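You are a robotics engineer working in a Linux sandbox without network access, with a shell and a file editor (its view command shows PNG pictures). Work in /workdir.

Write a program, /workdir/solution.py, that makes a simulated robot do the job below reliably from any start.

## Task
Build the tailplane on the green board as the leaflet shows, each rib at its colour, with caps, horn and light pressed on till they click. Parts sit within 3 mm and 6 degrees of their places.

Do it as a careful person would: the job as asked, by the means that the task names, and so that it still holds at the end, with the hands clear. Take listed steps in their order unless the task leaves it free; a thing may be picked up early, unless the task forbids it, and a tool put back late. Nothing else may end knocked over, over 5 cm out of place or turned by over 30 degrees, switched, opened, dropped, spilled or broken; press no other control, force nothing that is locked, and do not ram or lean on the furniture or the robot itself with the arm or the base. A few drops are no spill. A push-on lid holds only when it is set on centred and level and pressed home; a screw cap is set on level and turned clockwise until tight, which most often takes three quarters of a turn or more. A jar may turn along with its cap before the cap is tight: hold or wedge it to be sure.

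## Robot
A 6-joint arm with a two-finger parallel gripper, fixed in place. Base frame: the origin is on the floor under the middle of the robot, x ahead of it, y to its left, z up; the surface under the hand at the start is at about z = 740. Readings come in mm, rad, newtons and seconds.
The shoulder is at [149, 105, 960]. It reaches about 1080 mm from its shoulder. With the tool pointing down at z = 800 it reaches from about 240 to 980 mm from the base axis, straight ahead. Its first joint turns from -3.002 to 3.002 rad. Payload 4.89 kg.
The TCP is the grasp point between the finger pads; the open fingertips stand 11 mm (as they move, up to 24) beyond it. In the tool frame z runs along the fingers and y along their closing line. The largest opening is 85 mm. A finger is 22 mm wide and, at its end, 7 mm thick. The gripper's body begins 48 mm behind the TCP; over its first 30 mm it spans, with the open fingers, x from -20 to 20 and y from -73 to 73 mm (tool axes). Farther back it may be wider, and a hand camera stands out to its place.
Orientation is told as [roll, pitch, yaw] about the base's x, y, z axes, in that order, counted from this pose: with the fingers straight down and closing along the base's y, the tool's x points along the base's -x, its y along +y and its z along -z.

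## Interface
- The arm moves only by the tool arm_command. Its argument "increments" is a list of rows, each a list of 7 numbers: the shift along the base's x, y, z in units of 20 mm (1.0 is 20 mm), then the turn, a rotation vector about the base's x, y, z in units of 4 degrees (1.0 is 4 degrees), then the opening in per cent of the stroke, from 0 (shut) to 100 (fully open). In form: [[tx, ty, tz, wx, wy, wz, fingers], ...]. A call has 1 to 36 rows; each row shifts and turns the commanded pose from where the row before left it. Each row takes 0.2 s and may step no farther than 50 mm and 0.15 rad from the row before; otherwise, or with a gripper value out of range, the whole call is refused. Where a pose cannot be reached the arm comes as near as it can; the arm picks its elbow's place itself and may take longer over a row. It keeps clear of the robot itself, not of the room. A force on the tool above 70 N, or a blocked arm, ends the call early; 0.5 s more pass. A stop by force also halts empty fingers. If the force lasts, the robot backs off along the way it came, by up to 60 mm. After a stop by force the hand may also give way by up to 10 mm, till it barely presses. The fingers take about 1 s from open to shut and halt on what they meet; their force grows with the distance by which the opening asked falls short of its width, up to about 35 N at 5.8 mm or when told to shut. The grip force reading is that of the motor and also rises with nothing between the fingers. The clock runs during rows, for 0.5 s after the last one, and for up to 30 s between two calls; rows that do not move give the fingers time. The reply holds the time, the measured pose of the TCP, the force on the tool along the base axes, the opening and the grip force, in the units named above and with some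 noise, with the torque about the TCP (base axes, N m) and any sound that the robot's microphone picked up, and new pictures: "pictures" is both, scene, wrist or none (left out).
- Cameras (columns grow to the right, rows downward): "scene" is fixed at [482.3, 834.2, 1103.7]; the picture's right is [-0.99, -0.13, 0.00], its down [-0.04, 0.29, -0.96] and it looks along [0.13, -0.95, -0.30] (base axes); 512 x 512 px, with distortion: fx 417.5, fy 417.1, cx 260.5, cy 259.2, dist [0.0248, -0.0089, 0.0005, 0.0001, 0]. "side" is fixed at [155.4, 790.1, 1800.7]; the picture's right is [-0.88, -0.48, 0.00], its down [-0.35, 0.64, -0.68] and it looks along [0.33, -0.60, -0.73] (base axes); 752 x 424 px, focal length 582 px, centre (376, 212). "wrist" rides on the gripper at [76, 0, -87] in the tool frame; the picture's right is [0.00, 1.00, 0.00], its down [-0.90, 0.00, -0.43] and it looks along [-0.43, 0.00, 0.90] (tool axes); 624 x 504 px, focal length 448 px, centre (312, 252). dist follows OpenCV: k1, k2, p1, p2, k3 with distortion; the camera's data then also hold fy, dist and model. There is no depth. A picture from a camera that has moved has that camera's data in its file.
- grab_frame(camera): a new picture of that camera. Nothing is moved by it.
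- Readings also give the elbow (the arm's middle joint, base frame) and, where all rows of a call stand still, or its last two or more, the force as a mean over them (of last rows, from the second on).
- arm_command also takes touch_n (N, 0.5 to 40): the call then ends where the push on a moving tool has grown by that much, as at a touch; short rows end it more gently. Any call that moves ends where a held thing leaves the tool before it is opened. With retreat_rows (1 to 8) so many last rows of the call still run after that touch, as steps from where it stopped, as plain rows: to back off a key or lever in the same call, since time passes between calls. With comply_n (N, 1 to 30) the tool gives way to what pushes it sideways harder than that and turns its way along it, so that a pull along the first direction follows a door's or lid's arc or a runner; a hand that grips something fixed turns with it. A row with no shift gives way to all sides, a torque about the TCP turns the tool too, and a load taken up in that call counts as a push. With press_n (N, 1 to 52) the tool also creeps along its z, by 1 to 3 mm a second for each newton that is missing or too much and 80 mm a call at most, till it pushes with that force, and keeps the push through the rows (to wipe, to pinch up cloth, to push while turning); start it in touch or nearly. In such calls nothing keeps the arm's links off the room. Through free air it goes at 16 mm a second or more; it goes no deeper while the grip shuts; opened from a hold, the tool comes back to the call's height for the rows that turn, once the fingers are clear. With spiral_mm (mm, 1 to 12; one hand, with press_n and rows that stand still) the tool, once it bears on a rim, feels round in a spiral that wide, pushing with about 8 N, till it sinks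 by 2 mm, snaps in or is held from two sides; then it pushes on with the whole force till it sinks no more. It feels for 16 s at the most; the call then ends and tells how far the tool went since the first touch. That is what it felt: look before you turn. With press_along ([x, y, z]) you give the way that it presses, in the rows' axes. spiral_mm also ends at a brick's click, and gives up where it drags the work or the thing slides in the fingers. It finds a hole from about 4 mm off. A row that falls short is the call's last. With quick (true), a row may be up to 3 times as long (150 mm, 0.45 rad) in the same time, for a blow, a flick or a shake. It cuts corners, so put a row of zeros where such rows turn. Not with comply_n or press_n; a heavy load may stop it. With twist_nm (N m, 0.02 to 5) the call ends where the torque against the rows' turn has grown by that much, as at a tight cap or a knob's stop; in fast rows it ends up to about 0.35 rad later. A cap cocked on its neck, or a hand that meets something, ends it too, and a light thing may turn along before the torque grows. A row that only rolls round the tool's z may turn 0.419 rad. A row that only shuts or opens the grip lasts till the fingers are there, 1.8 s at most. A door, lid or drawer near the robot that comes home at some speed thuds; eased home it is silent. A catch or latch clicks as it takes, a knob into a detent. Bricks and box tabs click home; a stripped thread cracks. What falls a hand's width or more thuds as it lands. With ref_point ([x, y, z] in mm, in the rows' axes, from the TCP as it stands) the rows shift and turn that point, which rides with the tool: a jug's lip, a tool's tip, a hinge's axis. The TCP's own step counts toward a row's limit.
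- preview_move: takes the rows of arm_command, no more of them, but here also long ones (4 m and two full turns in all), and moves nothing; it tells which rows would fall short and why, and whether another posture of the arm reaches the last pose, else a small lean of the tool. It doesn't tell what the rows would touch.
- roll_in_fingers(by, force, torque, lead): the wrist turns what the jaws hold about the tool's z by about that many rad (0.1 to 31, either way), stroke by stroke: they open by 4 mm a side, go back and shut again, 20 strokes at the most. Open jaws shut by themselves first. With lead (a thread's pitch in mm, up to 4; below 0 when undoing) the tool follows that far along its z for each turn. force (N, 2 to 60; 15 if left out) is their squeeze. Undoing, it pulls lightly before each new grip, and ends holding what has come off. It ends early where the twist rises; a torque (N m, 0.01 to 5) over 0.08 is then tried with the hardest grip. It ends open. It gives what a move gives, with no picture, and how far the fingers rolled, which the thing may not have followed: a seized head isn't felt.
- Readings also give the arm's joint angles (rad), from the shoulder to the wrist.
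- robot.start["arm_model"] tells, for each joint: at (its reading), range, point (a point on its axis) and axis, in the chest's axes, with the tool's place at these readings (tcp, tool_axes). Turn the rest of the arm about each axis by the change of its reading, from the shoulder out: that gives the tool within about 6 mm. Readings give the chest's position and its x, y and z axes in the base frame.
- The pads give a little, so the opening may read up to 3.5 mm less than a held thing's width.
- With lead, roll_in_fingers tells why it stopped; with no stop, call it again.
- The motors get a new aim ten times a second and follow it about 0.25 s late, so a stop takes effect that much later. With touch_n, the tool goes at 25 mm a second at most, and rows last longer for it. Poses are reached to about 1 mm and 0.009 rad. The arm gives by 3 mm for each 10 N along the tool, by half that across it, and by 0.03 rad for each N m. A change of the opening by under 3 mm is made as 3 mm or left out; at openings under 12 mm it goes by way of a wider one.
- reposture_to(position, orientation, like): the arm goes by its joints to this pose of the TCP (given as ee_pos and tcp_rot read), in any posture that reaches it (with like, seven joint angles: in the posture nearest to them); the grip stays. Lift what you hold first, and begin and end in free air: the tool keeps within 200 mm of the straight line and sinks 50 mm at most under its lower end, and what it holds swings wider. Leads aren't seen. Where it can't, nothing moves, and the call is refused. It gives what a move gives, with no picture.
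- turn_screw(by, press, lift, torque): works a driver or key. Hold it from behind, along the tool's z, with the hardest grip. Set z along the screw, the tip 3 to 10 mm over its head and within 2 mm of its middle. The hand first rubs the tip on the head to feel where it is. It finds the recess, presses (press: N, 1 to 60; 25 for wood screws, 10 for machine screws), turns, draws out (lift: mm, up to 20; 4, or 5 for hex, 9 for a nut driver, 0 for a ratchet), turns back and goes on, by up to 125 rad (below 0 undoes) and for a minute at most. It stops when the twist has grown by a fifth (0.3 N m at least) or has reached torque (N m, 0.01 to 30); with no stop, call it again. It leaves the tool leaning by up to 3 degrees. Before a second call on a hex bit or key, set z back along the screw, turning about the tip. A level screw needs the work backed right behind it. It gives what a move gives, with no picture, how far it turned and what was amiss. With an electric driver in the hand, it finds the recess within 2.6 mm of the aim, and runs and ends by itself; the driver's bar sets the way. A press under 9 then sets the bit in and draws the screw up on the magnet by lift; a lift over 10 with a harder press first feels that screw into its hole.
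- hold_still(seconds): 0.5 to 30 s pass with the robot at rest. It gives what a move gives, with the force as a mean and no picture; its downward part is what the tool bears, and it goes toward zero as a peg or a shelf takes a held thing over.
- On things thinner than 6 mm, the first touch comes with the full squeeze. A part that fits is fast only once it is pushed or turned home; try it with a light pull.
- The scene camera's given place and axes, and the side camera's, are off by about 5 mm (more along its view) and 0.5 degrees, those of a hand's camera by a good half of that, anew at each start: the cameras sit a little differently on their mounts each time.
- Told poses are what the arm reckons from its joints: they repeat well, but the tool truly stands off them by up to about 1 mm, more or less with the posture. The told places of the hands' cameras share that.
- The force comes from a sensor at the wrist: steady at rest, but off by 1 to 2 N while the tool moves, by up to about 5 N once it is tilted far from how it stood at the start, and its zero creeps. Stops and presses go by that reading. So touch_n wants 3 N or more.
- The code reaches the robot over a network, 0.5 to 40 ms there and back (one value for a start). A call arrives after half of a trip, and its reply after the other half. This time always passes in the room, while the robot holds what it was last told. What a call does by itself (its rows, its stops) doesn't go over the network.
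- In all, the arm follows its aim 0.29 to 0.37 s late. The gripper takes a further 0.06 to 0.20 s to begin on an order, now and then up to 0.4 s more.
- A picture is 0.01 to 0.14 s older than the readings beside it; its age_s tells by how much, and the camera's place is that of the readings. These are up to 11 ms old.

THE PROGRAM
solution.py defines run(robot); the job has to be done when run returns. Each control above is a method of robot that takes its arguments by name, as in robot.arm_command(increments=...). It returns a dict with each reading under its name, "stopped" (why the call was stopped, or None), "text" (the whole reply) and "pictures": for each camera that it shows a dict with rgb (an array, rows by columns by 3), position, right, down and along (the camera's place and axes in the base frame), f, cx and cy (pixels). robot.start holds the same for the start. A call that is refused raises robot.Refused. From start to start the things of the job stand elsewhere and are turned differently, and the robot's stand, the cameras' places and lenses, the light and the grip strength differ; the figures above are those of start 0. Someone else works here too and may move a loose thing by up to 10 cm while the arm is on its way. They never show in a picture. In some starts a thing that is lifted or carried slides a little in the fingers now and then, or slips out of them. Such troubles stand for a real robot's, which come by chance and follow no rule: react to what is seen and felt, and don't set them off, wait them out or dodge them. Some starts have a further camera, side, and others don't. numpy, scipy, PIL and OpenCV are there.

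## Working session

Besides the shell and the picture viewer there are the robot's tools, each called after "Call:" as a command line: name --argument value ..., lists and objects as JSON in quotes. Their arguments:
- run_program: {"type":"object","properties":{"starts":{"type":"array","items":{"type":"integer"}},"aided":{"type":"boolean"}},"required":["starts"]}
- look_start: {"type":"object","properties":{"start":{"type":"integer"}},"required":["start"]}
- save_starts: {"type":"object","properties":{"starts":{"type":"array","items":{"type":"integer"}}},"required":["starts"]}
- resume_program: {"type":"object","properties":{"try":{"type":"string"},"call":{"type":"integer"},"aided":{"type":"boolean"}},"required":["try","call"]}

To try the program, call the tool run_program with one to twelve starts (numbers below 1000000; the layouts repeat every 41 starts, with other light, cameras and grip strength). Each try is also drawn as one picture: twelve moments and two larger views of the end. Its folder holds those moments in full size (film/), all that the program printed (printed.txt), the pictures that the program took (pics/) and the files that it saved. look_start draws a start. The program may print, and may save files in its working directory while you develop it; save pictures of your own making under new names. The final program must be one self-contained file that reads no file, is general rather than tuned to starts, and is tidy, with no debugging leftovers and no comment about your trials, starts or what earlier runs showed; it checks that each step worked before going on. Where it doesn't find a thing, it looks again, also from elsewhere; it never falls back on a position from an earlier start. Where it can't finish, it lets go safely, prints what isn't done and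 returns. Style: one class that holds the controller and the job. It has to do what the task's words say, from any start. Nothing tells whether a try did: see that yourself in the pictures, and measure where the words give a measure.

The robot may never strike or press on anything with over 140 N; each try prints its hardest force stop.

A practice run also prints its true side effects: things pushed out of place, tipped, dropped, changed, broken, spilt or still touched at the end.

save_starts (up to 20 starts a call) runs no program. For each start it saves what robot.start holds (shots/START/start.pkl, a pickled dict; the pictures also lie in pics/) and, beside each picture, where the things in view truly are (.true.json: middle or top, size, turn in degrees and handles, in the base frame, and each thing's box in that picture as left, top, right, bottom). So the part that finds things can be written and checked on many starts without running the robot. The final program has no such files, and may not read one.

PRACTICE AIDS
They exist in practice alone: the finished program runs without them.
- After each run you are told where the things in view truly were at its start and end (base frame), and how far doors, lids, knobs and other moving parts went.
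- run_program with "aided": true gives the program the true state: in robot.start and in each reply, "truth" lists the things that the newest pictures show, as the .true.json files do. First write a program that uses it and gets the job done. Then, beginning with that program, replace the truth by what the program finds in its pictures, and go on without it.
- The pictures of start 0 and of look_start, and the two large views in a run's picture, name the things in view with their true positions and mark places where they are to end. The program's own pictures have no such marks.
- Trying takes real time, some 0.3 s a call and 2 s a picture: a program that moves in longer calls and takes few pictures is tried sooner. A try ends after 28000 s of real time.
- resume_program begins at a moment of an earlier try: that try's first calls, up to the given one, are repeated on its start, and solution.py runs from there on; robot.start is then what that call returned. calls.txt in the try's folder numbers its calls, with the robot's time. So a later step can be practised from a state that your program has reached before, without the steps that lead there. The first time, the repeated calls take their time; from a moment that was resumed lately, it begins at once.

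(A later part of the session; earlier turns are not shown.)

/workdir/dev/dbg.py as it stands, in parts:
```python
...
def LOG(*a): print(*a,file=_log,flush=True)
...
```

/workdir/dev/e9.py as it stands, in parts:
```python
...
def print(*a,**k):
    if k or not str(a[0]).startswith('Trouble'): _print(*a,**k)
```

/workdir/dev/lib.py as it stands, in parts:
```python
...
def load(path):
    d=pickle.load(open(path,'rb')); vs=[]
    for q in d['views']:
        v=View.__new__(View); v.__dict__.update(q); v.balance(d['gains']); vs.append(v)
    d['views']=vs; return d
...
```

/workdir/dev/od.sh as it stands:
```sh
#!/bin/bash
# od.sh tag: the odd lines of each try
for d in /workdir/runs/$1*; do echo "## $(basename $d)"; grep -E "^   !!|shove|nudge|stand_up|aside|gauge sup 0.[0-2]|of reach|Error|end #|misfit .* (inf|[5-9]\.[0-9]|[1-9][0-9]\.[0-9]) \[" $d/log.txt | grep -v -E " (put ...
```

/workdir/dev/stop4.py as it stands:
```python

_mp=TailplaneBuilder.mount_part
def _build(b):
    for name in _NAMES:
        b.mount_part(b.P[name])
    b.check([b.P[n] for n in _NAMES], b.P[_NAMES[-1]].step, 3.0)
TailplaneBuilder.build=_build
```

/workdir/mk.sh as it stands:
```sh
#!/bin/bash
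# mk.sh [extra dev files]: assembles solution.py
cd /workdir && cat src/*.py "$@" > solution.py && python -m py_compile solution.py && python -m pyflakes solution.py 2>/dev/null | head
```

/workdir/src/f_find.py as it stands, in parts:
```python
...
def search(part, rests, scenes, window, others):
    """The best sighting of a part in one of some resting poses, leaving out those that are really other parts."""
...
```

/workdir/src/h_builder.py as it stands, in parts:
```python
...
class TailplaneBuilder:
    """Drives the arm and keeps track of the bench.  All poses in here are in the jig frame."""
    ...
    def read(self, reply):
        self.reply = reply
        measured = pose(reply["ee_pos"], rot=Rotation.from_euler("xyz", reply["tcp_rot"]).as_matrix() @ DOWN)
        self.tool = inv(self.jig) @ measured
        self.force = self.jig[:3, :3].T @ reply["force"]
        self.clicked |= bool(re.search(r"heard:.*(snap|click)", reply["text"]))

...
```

Call:
resume_program --try "035_start45" --call 339

```text
start 45: the program ran to its end; ended at 811 s after 85 calls; force stops 0; side effects: none; picture: runs/039_start45/film.png
truly, at the start (base frame, mm): main spar middle [595.0, -150.0, 758.0], turned -90.0 degrees; hinge spar middle [639.0, -150.0, 758.0], turned -90.0 degrees; red rib middle [676.0, 204.0, 761.0], turned -90.0 degrees; yellow rib middle [674.0, 93.0, 761.0], turned -90.0 degrees; green rib middle [671.0, 278.0, 761.0], turned -90.0 degrees; blue rib middle [669.0, 167.0, 761.0], turned -90.0 degrees; black rib middle [666.0, 241.0, 761.0], turned -90.0 degrees; white rib middle [664.0, 130.0, 761.0], turned -90.0 degrees; root block middle [884.0, 169.0, 757.0], turned -89.0 degrees; tip block middle [848.0, 245.0,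 760.0], turned -83.0 degrees; hinge bracket middle [900.0, 106.0, 754.0], turned -41.0 degrees; hinge bracket middle [943.0, -2.0, 754.0], turned -6.0 degrees; elevator middle [728.0, -563.0, 746.0], turned -2.0 degrees; stringer middle [797.0, -373.0, 745.0], turned -4.0 degrees; stringer middle [836.0, -431.0, 745.0], turned 8.0 degrees; leading edge rod middle [790.0, -481.0, 750.0], turned 0.0 degrees
truly, at the end (base frame, mm): main spar middle [840.0, -150.0, 766.0], turned -90.0 degrees; hinge spar middle [770.0, -150.0, 766.0], turned -90.0 degrees; red rib middle [832.0, -23.0, 775.0], turned -90.0 degrees; yellow rib middle [829.0, -74.0, 775.0], turned -90.0 degrees; green rib middle [827.0, -125.0, 775.0], turned -90.0 degrees; blue rib middle [824.0, -176.0, 775.0], turned -90.0 degrees; black rib middle [822.0, -227.0, 775.0], turned -90.0 degrees; white rib middle [819.0, -278.0, 775.0], turned -90.0 degrees; root block middle [833.0, 1.0, 775.0], turned -90.0 degrees; tip block middle [818.0, -317.0, 778.0], turned -90.0 degrees; hinge bracket middle [743.0, -48.0, 776.0], turned -90.0 degrees; hinge bracket middle [743.0, -253.0, 776.0], turned -89.0 degrees; elevator middle [717.0, -150.0, 774.0], turned -90.0 degrees; stringer middle [840.0, -151.0, 787.0], turned 90.0 degrees; stringer middle [771.0, -151.0, 788.0], turned -90.0 degrees; leading edge rod middle [790.0, -481.0, 750.0], turned 0.0 degrees
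Not in place: leading edge rod, light, horn.
```

```bash
cd /workdir; cut -c1-150 runs/039_start45/log.txt | grep -v "confirm\|plan cost\|offset\|push \["
cat > /tmp/n.py <<'E'
_NAMES=['horn']
_cc=TailplaneBuilder.centre_carrier
def _centre(b):
    o=(b.tool@b.in_hand-b.held.seat)[0,3]; _cc(b); LOG('   centre',round(o,1),'->',round((b.tool@b.in_hand-b.held.seat)[0,3],1),b.force)
TailplaneBuilder.centre_carrier=_centre
E
cd dev; python res.py 035_start46 379; cd ..; ./mk.sh dev/dbg.py dev/st.py dev/stop4.py /tmp/n.py
```

```text
== front stringer (after #340, t=662)
   #349 took w 9.9
   #351 gauge sup 0.69 col 1.00 [ 0.1 -0.2  0.  -0.  -0.   0.1] +- [0.3 0.1 0.5 0.5 0.3 0.2] w 9.9 0.2s
      #354 {'touch_n': 9} tcp [-92.4  35.6  59.4] F [-0.4 -0.8  7.6] T [-14. -17.   0.] w 9.9  
      #355 {} tcp [-92.5  35.6  59.3] F [ 0.6  0.4 11.2] T [-13. -14.   1.] w 9.9  
   lower drop 0 short 1.3 off [ 0.4  0.1  2.   0.3 -0.5 -0. ]
      #360 {'touch_n': 5} tcp [-0.1 35.5 69.8] F [ 0.1 -0.2  1.6] T [2. 1. 3.] w 0.0 stopped in row 7: touch 
      #361 {'press_n': 10} tcp [-0.1 35.8 69.5] F [-0.8 -2.1 10.2] T [-3.  1.  2.] w 0.0  
   #363 tamp [10] clicked False 4.8
   #363 nudge front stringer
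      #364 {} tcp [161.1  34.6 114.3] F [-0.2 -0.1  0.4] T [ 1. -1.  2.] w 0.0  
      #365 {} tcp [160.1  35.1 108.8] F [ 0.6 -0.3  0.7] T [5. 9. 2.] w 0.0  
      #366 {} tcp [161.   34.3 108.8] F [ 0.2 -0.   0.7] T [-1.  3.  2.] w 0.0  
      #367 {} tcp [160.9  34.4 108.7] F [ 0.2 -0.4  0.7] T [5. 4. 2.] w 0.0  
      #368 {'touch_n': 7} tcp [160.7  35.2  69. ] F [ 0.6 -0.2  0.5] T [2. 9. 4.] w 0.0  
      #369 {'touch_n': 14} tcp [149.6  35.6  69.9] F [ 0.9 -0.1  0.5] T [ 2. 13.  2.] w 0.0  
      #370 {} tcp [152.5  35.5  72.6] F [0.5 0.2 0.5] T [-2.  7.  2.] w 0.0  
      #371 {} tcp [152.5  35.3 104.9] F [ 0.6  0.2 -0.3] T [-2.  9.  1.] w 0.0  
      #374 {'touch_n': 5} tcp [ 0.1 35.7 64.6] F [ 0.1 -0.   1. ] T [1. 2. 3.] w 0.0 stopped in row 8: touch 
      #375 {'press_n': 10} tcp [ 0.1 35.8 64.6] F [-0.8 -2.7 10.1] T [-6.  6.  3.] w 0.0  
   #377 tamp [10] clicked False -0.2
== rear stringer (after #377, t=727)
   #384 took w 9.9
   #386 gauge sup 0.57 col 1.00 [ 0.2 -0.1 -0.   0.  -0.  -0.1] +- [0.2 0.1 0.5 0.5 0.3 0.1] w 9.9 0.2s
      #389 {'touch_n': 9} tcp [-91.2 -34.8  59.1] F [0.4 0.3 1.5] T [0. 7. 3.] w 9.9 stopped in row 6: touch 
      #390 {} tcp [-91.2 -34.8  59.1] F [-0.1 -0.6  5. ] T [-2.  6.  1.] w 9.9  
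      #391 {} tcp [-91.2 -34.6  59. ] F [-0.4 -1.3  9. ] T [-4.  7.  0.] w 9.9  
      #392 {} tcp [-91.3 -34.4  58.9] F [-0.8 -2.7 13.3] T [-3.  4. -1.] w 9.9  
      #393 {} tcp [-91.2 -34.4  58.8] F [-2.5 -2.  16.9] T [-5.  5. -1.] w 9.9  
      #394 {} tcp [-91.2 -34.5  58.6] F [-1.   0.2 16.3] T [ 1. -0.  2.] w 9.9  
   lower drop 0 short 1.3 off [-0.1 -0.1  2.   0.3 -0.4 -0.2]
      #400 {'touch_n': 5} tcp [ -0.2 -34.5  69.6] F [0.6 0.1 0.9] T [0. 8. 2.] w 0.0 stopped in row 7: touch 
      #401 {'press_n': 10} tcp [ -0.2 -34.3  69.4] F [-0.1 -1.7 10.7] T [-5.  8.  4.] w 0.0  
   #403 tamp [10] clicked False 4.7
   #403 nudge rear stringer
      #404 {} tcp [161.1 -35.9 113.7] F [-0.2  0.3  0.1] T [-5. -3.  2.] w 0.0  
      #405 {} tcp [161.1 -34.3 110. ] F [0.6 0.2 0.4] T [-3.  9.  2.] w 0.0  
      #406 {} tcp [160.9 -34.4 108.9] F [0.6 0.3 0.6] T [-3.  9.  3.] w 0.0  
      #407 {'touch_n': 7} tcp [160.8 -34.8  69.1] F [0.4 0.2 0.9] T [-2.  6.  2.] w 0.0  
      #408 {'touch_n': 14} tcp [150.  -34.6  69.4] F [1.1 0.1 0.6] T [ 1. 16.  2.] w 0.0  
      #409 {} tcp [152.5 -34.2  71.2] F [0.4 0.3 0.5] T [-4.  7.  2.] w 0.0  
      #410 {} tcp [152.3 -34.2 104.3] F [ 0.5 -0.3  0. ] T [5. 8. 1.] w 0.0  
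      #413 {'touch_n': 5} tcp [  0.1 -34.8  64.9] F [ 0.8 -0.   1.1] T [ 0. 11.  3.] w 0.0 stopped in row 8: touch 
      #414 {'press_n': 10} tcp [  0.2 -34.7  64.8] F [-0.1 -2.2  9.1] T [-3. 13.  4.] w 0.0  
   #416 tamp [10] clicked False -0.1
   #422 misfit front stringer   0.6 [0. 0. 0. 0. 0. 0.] 3 
   #422 misfit rear stringer    0.5 [0. 0. 0. 0. 0. 0.] 3 
   check 1s
end #424 cpu 6
/workdir/runs/035_start46/state379.pkl
```

Call:
resume_program --try "035_start46" --call 379

```text
start 46: the program ran to its end; ended at 842 s after 32 calls; force stops 0; side effects: none; picture: runs/040_start46/film.png
truly, at the start (base frame, mm): main spar middle [595.0, -150.0, 758.0], turned -90.0 degrees; hinge spar middle [639.0, -150.0, 758.0], turned -90.0 degrees; red rib middle [676.0, 204.0, 761.0], turned -90.0 degrees; yellow rib middle [674.0, 93.0, 761.0], turned -90.0 degrees; green rib middle [671.0, 278.0, 761.0], turned -90.0 degrees; blue rib middle [669.0, 167.0, 761.0], turned -90.0 degrees; black rib middle [666.0, 241.0, 761.0], turned -90.0 degrees; white rib middle [664.0, 130.0, 761.0], turned -90.0 degrees; root block middle [875.0, 187.0, 757.0], turned -98.0 degrees; tip block middle [940.0, 275.0, 760.0], turned 72.0 degrees; hinge bracket middle [848.0, 130.0, 754.0], turned -90.0 degrees; hinge bracket middle [855.0, 93.0, 754.0], turned 94.0 degrees; elevator middle [846.0, -568.0, 746.0], turned 7.0 degrees; stringer middle [867.0, -373.0, 745.0], turned -1.0 degrees; stringer middle [808.0, -438.0, 745.0], turned -1.0 degrees; leading edge rod middle [790.0, -481.0, 750.0], turned 0.0 degrees
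truly, at the end (base frame, mm): main spar middle [840.0, -150.0, 766.0], turned -90.0 degrees; hinge spar middle [770.0, -150.0, 766.0], turned -90.0 degrees; red rib middle [832.0, -23.0, 775.0], turned -90.0 degrees; yellow rib middle [829.0, -74.0, 775.0], turned -90.0 degrees; green rib middle [827.0, -124.0, 775.0], turned -90.0 degrees; blue rib middle [824.0, -175.0, 775.0], turned -90.0 degrees; black rib middle [822.0, -226.0, 775.0], turned -90.0 degrees; white rib middle [819.0, -277.0, 775.0], turned -90.0 degrees; root block middle [833.0, 1.0, 775.0], turned -90.0 degrees; tip block middle [818.0, -317.0, 778.0], turned -90.0 degrees; hinge bracket middle [743.0, -48.0, 776.0], turned -89.0 degrees; hinge bracket middle [744.0, -253.0, 776.0], turned -90.0 degrees; elevator middle [717.0, -151.0, 774.0], turned -90.0 degrees; stringer middle [841.0, -150.0, 787.0], turned 90.0 degrees; stringer middle [770.0, -150.0, 788.0], turned -90.0 degrees; leading edge rod middle [890.0, -151.0, 772.0], turned -96.0 degrees
The tailplane is built.
```

```bash
cd /workdir; grep -E "centre|lower|push|tamp" runs/040_start46/log.txt | cut -c1-150; ./mk.sh dev/dbg.py
```

```text
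   lower drop 0 short 1.0 off [ 0.8  0.2  1.  -0.1 -0.1  0.1]
   #394 push [22] clicked False None
   centre 1.8 -> 0.3 [0.3 0.9 4.1]
   #402 push (25, 38, 51) clicked True None
   #403 tamp (25, 38, 51) clicked True 0.4
```

Call:
run_program --starts '[51,52,53,54,55,56]'

```text
start 51: the program ran to its end; ended at 1013 s after 496 calls; force stops 0; side effects: none; picture: runs/041_start51/film.png
truly, at the start (base frame, mm): main spar middle [545.0, 150.0, 758.0], turned -90.0 degrees; hinge spar middle [589.0, 150.0, 758.0], turned -90.0 degrees; red rib middle [626.0, 504.0, 761.0], turned -90.0 degrees; yellow rib middle [624.0, 393.0, 761.0], turned -90.0 degrees; green rib middle [621.0, 578.0, 761.0], turned -90.0 degrees; blue rib middle [619.0, 467.0, 761.0], turned -90.0 degrees; black rib middle [616.0, 541.0, 761.0], turned -90.0 degrees; white rib middle [613.0, 430.0, 761.0], turned -90.0 degrees; root block middle [816.0, 390.0, 757.0], turned -84.0 degrees; tip block middle [823.0, 521.0, 760.0], turned -90.0 degrees; hinge bracket middle [916.0, 235.0, 754.0], turned 171.0 degrees; hinge bracket middle [993.0, 421.0, 754.0], turned -60.0 degrees; elevator middle [860.0, -338.0, 746.0], turned -10.0 degrees; stringer middle [746.0, -94.0, 745.0], turned 3.0 degrees; stringer middle [766.0, -131.0, 745.0], turned 1.0 degrees; leading edge rod middle [775.0, -198.0, 748.0], turned -8.0 degrees
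truly, at the end (base frame, mm): main spar middle [790.0, 150.0, 766.0], turned -90.0 degrees; hinge spar middle [720.0, 150.0, 766.0], turned -90.0 degrees; red rib middle [782.0, 278.0, 775.0], turned -90.0 degrees; yellow rib middle [779.0, 227.0, 775.0], turned -90.0 degrees; green rib middle [777.0, 176.0, 775.0], turned -91.0 degrees; blue rib middle [774.0, 125.0, 775.0], turned -90.0 degrees; black rib middle [772.0, 74.0, 775.0], turned -90.0 degrees; white rib middle [769.0, 23.0, 775.0], turned -90.0 degrees; root block middle [783.0, 301.0, 775.0], turned -90.0 degrees; tip block middle [768.0, -17.0, 778.0], turned -90.0 degrees; hinge bracket middle [694.0, 49.0, 776.0], turned -90.0 degrees; hinge bracket middle [694.0, 253.0, 776.0], turned -90.0 degrees; elevator middle [667.0, 151.0, 774.0], turned -90.0 degrees; stringer middle [720.0, 151.0, 788.0], turned 90.0 degrees; stringer middle [790.0, 150.0, 787.0], turned 90.0 degrees; leading edge rod middle [841.0, 148.0, 772.0], turned 84.0 degrees
The tailplane is built.

start 52: the program ran to its end; ended at 919 s after 434 calls; force stops 0; side effects: none; picture: runs/041_start52/film.png
truly, at the start (base frame, mm): main spar middle [464.0, 60.0, 754.0], turned -87.0 degrees; hinge spar middle [539.0, -150.0, 758.0], turned -90.0 degrees; red rib middle [576.0, 204.0, 761.0], turned -90.0 degrees; yellow rib middle [574.0, 93.0, 761.0], turned -90.0 degrees; green rib middle [571.0, 278.0, 761.0], turned -90.0 degrees; blue rib middle [569.0, 167.0, 761.0], turned -90.0 degrees; black rib middle [566.0, 241.0, 761.0], turned -90.0 degrees; white rib middle [564.0, 130.0, 761.0], turned -90.0 degrees; root block middle [851.0, -15.0, 757.0], turned -7.0 degrees; tip block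 middle [796.0, 262.0, 760.0], turned -97.0 degrees; hinge bracket middle [745.0, 112.0, 754.0], turned -140.0 degrees; hinge bracket middle [935.0, 185.0, 754.0], turned 94.0 degrees; elevator middle [785.0, -570.0, 746.0], turned -8.0 degrees; stringer middle [713.0, -390.0, 745.0], turned 2.0 degrees; stringer middle [694.0, -440.0, 745.0], turned -1.0 degrees; leading edge rod middle [690.0, -481.0, 750.0], turned 0.0 degrees
truly, at the end (base frame, mm): main spar middle [740.0, -150.0, 766.0], turned -90.0 degrees; hinge spar middle [670.0, -150.0, 766.0], turned -90.0 degrees; red rib middle [732.0, -22.0, 775.0], turned -90.0 degrees; yellow rib middle [729.0, -74.0, 775.0], turned -90.0 degrees; green rib middle [727.0, -124.0, 775.0], turned -90.0 degrees; blue rib middle [724.0, -176.0, 775.0], turned -90.0 degrees; black rib middle [722.0, -226.0, 775.0], turned -90.0 degrees; white rib middle [719.0, -277.0, 775.0], turned -90.0 degrees; root block middle [733.0, 1.0, 775.0], turned -90.0 degrees; tip block middle [718.0, -317.0, 778.0], turned -90.0 degrees; hinge bracket middle [643.0, -48.0, 776.0], turned -89.0 degrees; hinge bracket middle [643.0, -252.0, 776.0], turned -90.0 degrees; elevator middle [617.0, -150.0, 774.0], turned -90.0 degrees; stringer middle [740.0, -150.0, 787.0], turned -90.0 degrees; stringer middle [670.0, -150.0, 788.0], turned -90.0 degrees; leading edge rod middle [790.0, -152.0, 772.0], turned -96.0 degrees
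Trouble: the hinge spar slipped out of the fingers.
The tailplane is built.

start 53: the program ran to its end; ended at 1160 s after 523 calls; force stops 0; side effects: none; picture: runs/041_start53/film.png
truly, at the start (base frame, mm): main spar middle [545.0, 0.0, 758.0], turned -90.0 degrees; hinge spar middle [589.0, 0.0, 758.0], turned -90.0 degrees; red rib middle [626.0, 354.0, 761.0], turned -90.0 degrees; yellow rib middle [624.0, 243.0, 761.0], turned -90.0 degrees; green rib middle [621.0, 428.0, 761.0], turned -90.0 degrees; blue rib middle [619.0, 317.0, 761.0], turned -90.0 degrees; black rib middle [616.0, 391.0, 761.0], turned -90.0 degrees; white rib middle [614.0, 280.0, 761.0], turned -90.0 degrees; root block middle [856.0, 336.0, 757.0], turned -87.0 degrees; tip block middle [970.0, 402.0, 760.0], turned -92.0 degrees; hinge bracket middle [793.0, 241.0, 754.0], turned 67.0 degrees; hinge bracket middle [913.0, 177.0, 754.0], turned -155.0 degrees; elevator middle [851.0, -465.0, 746.0], turned 21.0 degrees; stringer middle [771.0, -237.0, 745.0], turned 8.0 degrees; stringer middle [749.0, -302.0, 745.0], turned 1.0 degrees; leading edge rod middle [740.0, -331.0, 750.0], turned 0.0 degrees
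truly, at the end (base frame, mm): main spar middle [790.0, 0.0, 766.0], turned -90.0 degrees; hinge spar middle [720.0, 0.0, 766.0], turned -90.0 degrees; red rib middle [781.0, 127.0, 775.0], turned -90.0 degrees; yellow rib middle [779.0, 76.0, 775.0], turned -90.0 degrees; green rib middle [777.0, 25.0, 775.0], turned -90.0 degrees; blue rib middle [774.0, -26.0, 775.0], turned -90.0 degrees; black rib middle [771.0, -77.0, 775.0], turned -90.0 degrees; white rib middle [769.0, -128.0, 775.0], turned -90.0 degrees; root block middle [783.0, 151.0, 775.0], turned -90.0 degrees; tip block middle [768.0, -167.0, 778.0], turned -90.0 degrees; hinge bracket middle [693.0, 102.0, 776.0], turned -90.0 degrees; hinge bracket middle [694.0, -102.0, 776.0], turned -90.0 degrees; elevator middle [666.0, 0.0, 774.0], turned -90.0 degrees; stringer middle [790.0, -1.0, 787.0], turned -90.0 degrees; stringer middle [720.0, 0.0, 788.0], turned 90.0 degrees; leading edge rod middle [840.0, -3.0, 772.0], turned -96.0 degrees
Trouble: the tip block slipped out of the fingers.
The tailplane is built.

start 54: the program ran to its end; ended at 1068 s after 529 calls; force stops 0; side effects: none; picture: runs/041_start54/film.png
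truly, at the start (base frame, mm): main spar middle [491.0, -209.0, 758.0], turned -135.0 degrees; hinge spar middle [523.0, -240.0, 758.0], turned -135.0 degrees; red rib middle [799.0, -16.0, 761.0], turned -135.0 degrees; yellow rib middle [719.0, -93.0, 761.0], turned -135.0 degrees; green rib middle [848.0, 40.0, 761.0], turned -135.0 degrees; blue rib middle [767.0, -37.0, 761.0], turned -135.0 degrees; black rib middle [818.0, 17.0, 761.0], turned -135.0 degrees; white rib middle [738.0, -59.0, 761.0], turned -135.0 degrees; root block middle [936.0, -173.0, 757.0], turned -137.0 degrees; tip block middle [975.0, -112.0, 760.0], turned -147.0 degrees; hinge bracket middle [806.0, -413.0, 754.0], turned 103.0 degrees; hinge bracket middle [942.0, -275.0, 754.0], turned -128.0 degrees; elevator middle [408.0, -787.0, 746.0], turned -46.0 degrees; stringer middle [466.0, -523.0, 745.0], turned 132.0 degrees; stringer middle [410.0, -567.0, 745.0], turned -45.0 degrees; leading edge rod middle [395.0, -649.0, 746.0], turned -29.0 degrees
truly, at the end (base frame, mm): main spar middle [664.0, -382.0, 766.0], turned -135.0 degrees; hinge spar middle [615.0, -332.0, 766.0], turned -135.0 degrees; red rib middle [749.0, -286.0, 775.0], turned -135.0 degrees; yellow rib middle [711.0, -321.0, 775.0], turned -135.0 degrees; green rib middle [673.0, -355.0, 775.0], turned -135.0 degrees; blue rib middle [635.0, -389.0, 775.0], turned -136.0 degrees; black rib middle [597.0, -423.0, 775.0], turned -135.0 degrees; white rib middle [559.0, -457.0, 775.0], turned -135.0 degrees; root block middle [766.0, -270.0, 775.0], turned -135.0 degrees; tip block middle [530.0, -483.0, 778.0], turned -135.0 degrees; hinge bracket middle [524.0, -385.0, 776.0], turned -135.0 degrees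; hinge bracket middle [668.0, -242.0, 776.0], turned -135.0 degrees; elevator middle [578.0, -295.0, 774.0], turned -135.0 degrees; stringer middle [664.0, -383.0, 787.0], turned 45.0 degrees; stringer middle [615.0, -332.0, 788.0], turned 45.0 degrees; leading edge rod middle [700.0, -418.0, 772.0], turned 39.0 degrees
The tailplane is built.

start 55: the program ran to its end; ended at 1377 s after 627 calls; force stops 0; side effects: none; picture: runs/041_start55/film.png
truly, at the start (base frame, mm): main spar middle [595.0, -150.0, 758.0], turned -90.0 degrees; hinge spar middle [639.0, -150.0, 758.0], turned -90.0 degrees; red rib middle [676.0, 204.0, 761.0], turned -90.0 degrees; yellow rib middle [674.0, 93.0, 761.0], turned -90.0 degrees; green rib middle [671.0, 278.0, 761.0], turned -90.0 degrees; blue rib middle [669.0, 167.0, 761.0], turned -90.0 degrees; black rib middle [666.0, 241.0, 761.0], turned -90.0 degrees; white rib middle [664.0, 130.0, 761.0], turned -90.0 degrees; root block middle [884.0, 180.0, 757.0], turned -96.0 degrees; tip block middle [849.0, 288.0, 760.0], turned -115.0 degrees; hinge bracket middle [976.0, 69.0, 754.0], turned -48.0 degrees; hinge bracket middle [882.0, 80.0, 754.0], turned -96.0 degrees; elevator middle [809.0, -548.0, 746.0], turned -2.0 degrees; stringer middle [812.0, -389.0, 745.0], turned 0.0 degrees; stringer middle [795.0, -436.0, 745.0], turned -1.0 degrees; leading edge rod middle [790.0, -481.0, 750.0], turned 0.0 degrees
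truly, at the end (base frame, mm): main spar middle [840.0, -150.0, 766.0], turned -90.0 degrees; hinge spar middle [770.0, -150.0, 766.0], turned -90.0 degrees; red rib middle [832.0, -22.0, 775.0], turned -90.0 degrees; yellow rib middle [829.0, -74.0, 775.0], turned -90.0 degrees; green rib middle [827.0, -124.0, 775.0], turned -90.0 degrees; blue rib middle [824.0, -175.0, 775.0], turned -90.0 degrees; black rib middle [822.0, -226.0, 775.0], turned -90.0 degrees; white rib middle [819.0, -278.0, 775.0], turned -90.0 degrees; root block middle [833.0, 1.0, 775.0], turned -90.0 degrees; tip block middle [818.0, -317.0, 778.0], turned -89.0 degrees; hinge bracket middle [744.0, -253.0, 776.0], turned -90.0 degrees; hinge bracket middle [744.0, -49.0, 776.0], turned -90.0 degrees; elevator middle [718.0, -151.0, 774.0], turned -90.0 degrees; stringer middle [770.0, -151.0, 788.0], turned -90.0 degrees; stringer middle [840.0, -150.0, 787.0], turned -90.0 degrees; leading edge rod middle [890.0, -151.0, 772.0], turned -96.0 degrees
Trouble: the black rib slipped out of the fingers.
The tailplane is built.

start 56: the program ran to its end; ended at 937 s after 455 calls; force stops 0; side effects: none; picture: runs/041_start56/film.png
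truly, at the start (base frame, mm): main spar middle [645.0, -100.0, 758.0], turned -90.0 degrees; hinge spar middle [689.0, -100.0, 758.0], turned -90.0 degrees; red rib middle [726.0, 254.0, 761.0], turned -90.0 degrees; yellow rib middle [724.0, 143.0, 761.0], turned -90.0 degrees; green rib middle [721.0, 328.0, 761.0], turned -90.0 degrees; blue rib middle [719.0, 217.0, 761.0], turned -90.0 degrees; black rib middle [716.0, 291.0, 761.0], turned -90.0 degrees; white rib middle [714.0, 180.0, 761.0], turned -90.0 degrees; root block middle [925.0, 221.0, 757.0], turned -88.0 degrees; tip block middle [1059.0, 312.0, 760.0], turned -103.0 degrees; hinge bracket middle [929.0, 121.0, 754.0], turned -94.0 degrees; hinge bracket middle [910.0, 330.0, 754.0], turned -171.0 degrees; elevator middle [884.0, -550.0, 746.0], turned -15.0 degrees; stringer middle [945.0, -350.0, 745.0], turned -4.0 degrees; stringer middle [830.0, -393.0, 745.0], turned -1.0 degrees; leading edge rod middle [840.0, -431.0, 750.0], turned 0.0 degrees
truly, at the end (base frame, mm): main spar middle [890.0, -100.0, 766.0], turned -90.0 degrees; hinge spar middle [820.0, -100.0, 766.0], turned -90.0 degrees; red rib middle [882.0, 27.0, 775.0], turned -90.0 degrees; yellow rib middle [879.0, -23.0, 775.0], turned -90.0 degrees; green rib middle [876.0, -74.0, 775.0], turned -90.0 degrees; blue rib middle [874.0, -126.0, 775.0], turned -90.0 degrees; black rib middle [871.0, -176.0, 775.0], turned -90.0 degrees; white rib middle [869.0, -227.0, 775.0], turned -90.0 degrees; root block middle [883.0, 51.0, 775.0], turned -90.0 degrees; tip block middle [868.0, -267.0, 778.0], turned -90.0 degrees; hinge bracket middle [794.0, -202.0, 776.0], turned -90.0 degrees; hinge bracket middle [794.0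, 2.0, 776.0], turned -90.0 degrees; elevator middle [767.0, -101.0, 774.0], turned -90.0 degrees; stringer middle [890.0, -100.0, 787.0], turned -90.0 degrees; stringer middle [820.0, -100.0, 788.0], turned -90.0 degrees; leading edge rod middle [940.0, -102.0, 772.0], turned -96.0 degrees
The tailplane is built.
```

```bash
cd /workdir; ls runs/041_start53 | grep -v "^state" ; dev/od.sh 041; grep -l leant runs/041*/log.txt; for s in 51 52 53 54 55 56; do grep -A9 "== leading" runs/041_start$s/log.txt | grep -E "plan|confirm|gauge|offset|lower|tamp" | cut -c1-130; grep "misfit leading" runs/041_start$s/log.txt | cut -c1-100; echo; done
```

```text
calls.txt
film
film.png
fits
gauges.pkl
log.txt
pics
printed.txt
solution.py
start.pkl
widths.pkl
## 041_start51
 !! #211 take: there is no way to grip the root bracket 
 !! #213 take: there is no way to grip the root bracket 
 #213 shove root bracket
 #213 nudge root bracket
 #301 gauge sup 0.28 col 1.00 [ 0.2 0. 0.1 -0. 0. -0. ] +- [0.4 0.4 0.4 0.5 0.3 0.8] w 16.1 0.2s
end #496 cpu 134
## 041_start52
end #434 cpu 112
## 041_start53
 #521 misfit tip bracket 5.4 [-0. -0.3 -0. 0. -0. -0. ] 3 !!
end #523 cpu 189
## 041_start54
 #184 gauge sup 0.16 col 0.71 [ 0.1 -0.5 0.1 0. 0. 2.3] +- [0.8 0.1 0.4 0.5 0.3 0.1] w 19.9 0.3s
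 #195 gauge sup 0.18 col 0.69 [0. 0. 0. 0. 0. 0.1] +- [0.8 0.1 0.4 0.5 0.3 0.1] w 19.9 0.3s
 #206 gauge sup 0.19 col 0.69 [-0.1 0.2 -0.5 0. -1.2 0.2] +- [0.8 0.1 0.7 0.7 0.9 0.1] w 19.9 0.3s
 #240 misfit root block inf [0. 0. 0. 0. 0. 0.] 3 !!
 #248 misfit root block inf [0. 0. 0. 0. 0. 0.] 4 !!
 #481 misfit tip bracket 5.2 [-0.4 -0.6 -0. 0. 0.4 0.1] 3 !!
end #529 cpu 148
## 041_start55
 #189 stand_up black rib
end #627 cpu 225
## 041_start56
 !! #181 take: there is no way to grip the tip block 
 #344 nudge front stringer
end #455 cpu 108
   plan cost 4.5 w 12 open 26 tip [-100.    0.    3.] lean 0 0  goal [  0.   84.3  14.    0.    0.  174.2] 0.7s
   #398 confirm sup 0.75 col 1.00 [-0.4 -2.9  0.   0.  -0.  -0. ]
   #405 gauge sup 0.69 col 1.00 [-0.6 -0.4 -0.2  0.  -0.  -0.3] +- [0.2 0.1 0.5 0.5 0.3 0.1] w 11.5 0.3s
   offset board sup 0.83 col 0.00 [-0.2  0.2  0.1  0.  -0.   0. ]
   lower drop 0 short -1.5 off [ 0.3 -0.1 -1.3  0.   0.1 -0.2]
   #422 misfit leading edge rod 3.3 [ 0.1  0.   1.5 -0.8 -0.6 -0.4] 3 !!
   #430 misfit leading edge rod 2.3 [ 0.2  0.6  0.8 -0.3 -0.1  0. ] 4 
   #494 misfit leading edge rod 2.3 [ 0.2  0.9  0.6 -0.3 -0.1  0.3] 3 

   plan cost 12.5 w 12 open 26 tip [0. 0. 3.] lean 0 0  goal [ 0.  84.3 14.   0.   0.  -5.8] 0.7s
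   #372 confirm sup 0.66 col 1.00 [-0.2 -1.4  0.  -0.  -0.   0. ]
   #379 gauge sup 0.61 col 1.00 [-0.  -0.3 -0.3  0.   0.  -0.1] +- [0.8 0.1 0.4 0.5 0.3 0.1] w 11.6 0.4s
   offset board sup 0.67 col 1.00 [ 0.3  0.6  0.1  0.   0.  -0. ]
   lower drop 0 short -1.1 off [ 0.4  0.2 -1.1  0.1 -0.1  0. ]
   #390 misfit leading edge rod 2.2 [ 0.5  0.9 -0.2  0.  -0.1 -0.1] 3 
   #432 misfit leading edge rod 2.1 [ 0.4  0.7  0.2  0.1 -0.1 -0.1] 3 

   plan cost 12.5 w 12 open 26 tip [0. 0. 3.] lean 0 0  goal [ 0.  84.3 14.   0.   0.  -5.8] 0.7s
   #401 confirm sup 0.60 col 1.00 [ 0. -2. -0. -0.  0.  0.]
   #410 gauge sup 0.59 col 1.00 [ 0.   0.4 -0.3 -0.   0.1 -0.1] +- [0.8 0.1 0.4 0.5 0.3 0.1] w 11.6 0.4s
   offset board sup 0.68 col 1.00 [ 0.3  0.4  0.1  0.  -0.  -0.1]
   lower drop 0 short -0.7 off [ 0.5  0.6 -0.7 -0.1 -0.  -0. ]
   #421 misfit leading edge rod 2.3 [ 0.3  0.3  0.5 -0.  -0.2 -0.3] 3 
   #521 misfit leading edge rod 2.2 [ 0.   0.7 -0.1  0.1 -0.2 -0. ] 3 

   plan cost 4.6 w 12 open 26 tip [-100.    0.    3.] lean 0 0  goal [  0.   84.3  14.    0.    0.  174.2] 0.7s
   #456 confirm sup 0.61 col 1.00 [-0.1  0.3  0.  -0.  -0.   0.1]
   #463 gauge sup 0.81 col 1.00 [ 0.3 -0.2  0.1  0.  -0.  -0.1] +- [0.2 0.1 0.4 0.5 0.3 0.1] w 11.6 0.2s
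   offset board sup 0.71 col 0.00 [-0.3  0.1  0.1  0.  -0.   0.1]
   lower drop 0 short -0.9 off [ 0.1 -0.1 -0.9 -0.3  0.   0.1]
   #481 misfit leading edge rod 1.0 [0. 0. 0. 0. 0. 0.] 3 

   plan cost 12.5 w 12 open 26 tip [0. 0. 3.] lean 0 0  goal [ 0.  84.3 14.   0.   0.  -5.8] 0.8s
   #506 confirm sup 0.70 col 1.00 [-0.3 -1.7  0.  -0.  -0.   0.2]
   #513 gauge sup 0.60 col 1.00 [ 0.   0.3  0.  -0.  -0.  -0.1] +- [0.8 0.1 0.4 0.5 0.3 0.1] w 11.2 0.3s
   offset board sup 0.65 col 1.00 [ 0.3  0.3  0.1  0.  -0.  -0.1]
   lower drop 0 short -1.3 off [-0.1  0.3 -1.3  0.1 -0.2  0.2]
   #524 misfit leading edge rod 0.5 [0. 0. 0. 0. 0. 0.] 3 

   plan cost 12.5 w 12 open 26 tip [0. 0. 3.] lean 0 0  goal [ 0.  84.3 14.   0.   0.  -5.8] 0.7s
   #384 confirm sup 0.68 col 1.00 [ 0.2 -2.2  0.  -0.  -0.   0.3]
   #391 gauge sup 0.60 col 1.00 [-0.   0.2 -0.3 -0.   0.  -0. ] +- [0.8 0.1 0.4 0.5 0.3 0.1] w 11.7 0.3s
   offset board sup 0.66 col 1.00 [ 0.1  0.6  0.1  0.   0.  -0.1]
   lower drop 0 short -0.9 off [ 0.3 -0.2 -0.9  0.1 -0.1 -0.2]
   #402 misfit leading edge rod 1.5 [ 0.2 -0.1  0.   0.2 -0.1 -0.2] 3 
```

```bash
cd /workdir; ls start0 start0/pics; python - <<'E'
import json,glob
f=glob.glob('start0/pics/*.true.json')+glob.glob('shots/0/pics/*.true.json')
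print(f)
j=json.load(open(f[0])); print(str(j)[:1500])
E
```

```text
start0:
pics

start0/pics:
000_scene.json
000_scene.png
000_side.json
000_side.png
000_wrist.json
000_wrist.png
['shots/0/pics/000_wrist.true.json', 'shots/0/pics/000_side.true.json', 'shots/0/pics/000_scene.true.json']
{'time_s': 0.0, 'things': [{'name': 'main spar', 'centre': [495.0, -100.0, 758.0], 'size': [340.0, 9.0, 28.0], 'yaw': -90.0, 'tilt': 0, 'foot_top_z': [744.0, 772.0], 'box': [213, 133, 624, 154]}, {'name': 'hinge spar', 'centre': [539.0, -100.0, 758.0], 'size': [340.0, 9.0, 28.0], 'yaw': -90.0, 'tilt': 0, 'foot_top_z': [744.0, 772.0], 'box': [219, 189, 624, 213]}, {'name': 'red rib', 'centre': [576.0, 254.0, 761.0], 'size': [6.0, 165.0, 34.0], 'yaw': -90.0, 'tilt': 0, 'foot_top_z': [744.0, 778.0]}, {'name': 'yellow rib', 'centre': [574.0, 143.0, 761.0], 'size': [6.0, 160.0, 34.0], 'yaw': -90.0, 'tilt': 0, 'foot_top_z': [744.0, 778.0]}, {'name': 'green rib', 'centre': [571.0, 328.0, 761.0], 'size': [6.0, 155.0, 34.0], 'yaw': -90.0, 'tilt': 0, 'foot_top_z': [744.0, 778.0]}, {'name': 'blue rib', 'centre': [569.0, 217.0, 761.0], 'size': [6.0, 149.0, 34.0], 'yaw': -90.0, 'tilt': 0, 'foot_top_z': [744.0, 778.0]}, {'name': 'black rib', 'centre': [566.0, 291.0, 761.0], 'size': [6.0, 144.0, 34.0], 'yaw': -90.0, 'tilt': 0, 'foot_top_z': [744.0, 778.0]}, {'name': 'white rib', 'centre': [564.0, 180.0, 761.0], 'size': [6.0, 139.0, 34.0], 'yaw': -90.0, 'tilt': 0, 'foot_top_z': [744.0, 778.0]}, {'name': 'root block', 'centre': [845.0, 229.0, 757.0], 'size': [20.0, 167.0, 34.0], 'yaw': 80.0, 'tilt': 0, 'foot_top_z': [740.0, 774.0]}, {'name': 'tip block', 'centre': [789.0, 313.0, 760.0], 'size': [51.0, 137.0, 40.0], 'yaw': -81.0, 'tilt': 0, 'foot_top_z': [740.0, 780.0]}, {'name': 'hinge bracke
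```

```bash
cd /workdir; python - <<'E'
import json,glob,pickle,numpy as np,re,cv2
j=json.load(open('shots/0/pics/000_side.true.json'))
print([t for t in j['things'] if 'rod' in t['name'] or 'stringer' in t['name']])
ims=[]
for s in (52,53,55,56):
    L=open(f'runs/041_start{s}/log.txt').read(); n=re.search(r'== leading edge rod \(after #(\d+)',L)[1]
    st=pickle.load(open(f'runs/041_start{s}/state{n}.pkl','rb')); print(s,st['parts'][17][0][:3,3].round(1))
    for k in('confirm','gauge'):
        ims.append(cv2.imread(glob.glob(f'runs/041_start{s}/fits/*{k}_leading*')[0]))
ims=ims[:4]
h=max(i.shape[0] for i in ims)
cv2.imwrite('/tmp/m.png',cv2.resize(np.hstack([np.pad(i,((0,h-i.shape[0]),(0,4),(0,0))) for i in ims]),None,fx=1.6,fy=1.6))
E
```

```text
[{'name': 'stringer', 'centre': [707.0, -336.0, 745.0], 'size': [280.0, 10.0, 11.0], 'yaw': 10.0, 'tilt': 0, 'foot_top_z': [740.0, 751.0], 'box': [350, 128, 447, 154]}, {'name': 'stringer', 'centre': [702.0, -396.0, 745.0], 'size': [280.0, 10.0, 11.0], 'yaw': -2.0, 'tilt': 0, 'foot_top_z': [740.0, 751.0], 'box': [366, 111, 454, 148]}, {'name': 'leading edge rod', 'centre': [690.0, -431.0, 750.0], 'size': [278.0, 12.0, 12.0], 'yaw': 0.0, 'tilt': 11, 'foot_top_z': [743.0, 757.0], 'box': [375, 106, 464, 139]}]
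52 [330.9 -16.   -8.1]
53 [330.6 -14.9  -7.9]
55 [331.4 -16.2  -7.9]
56 [330.9 -15.8  -8. ]
```

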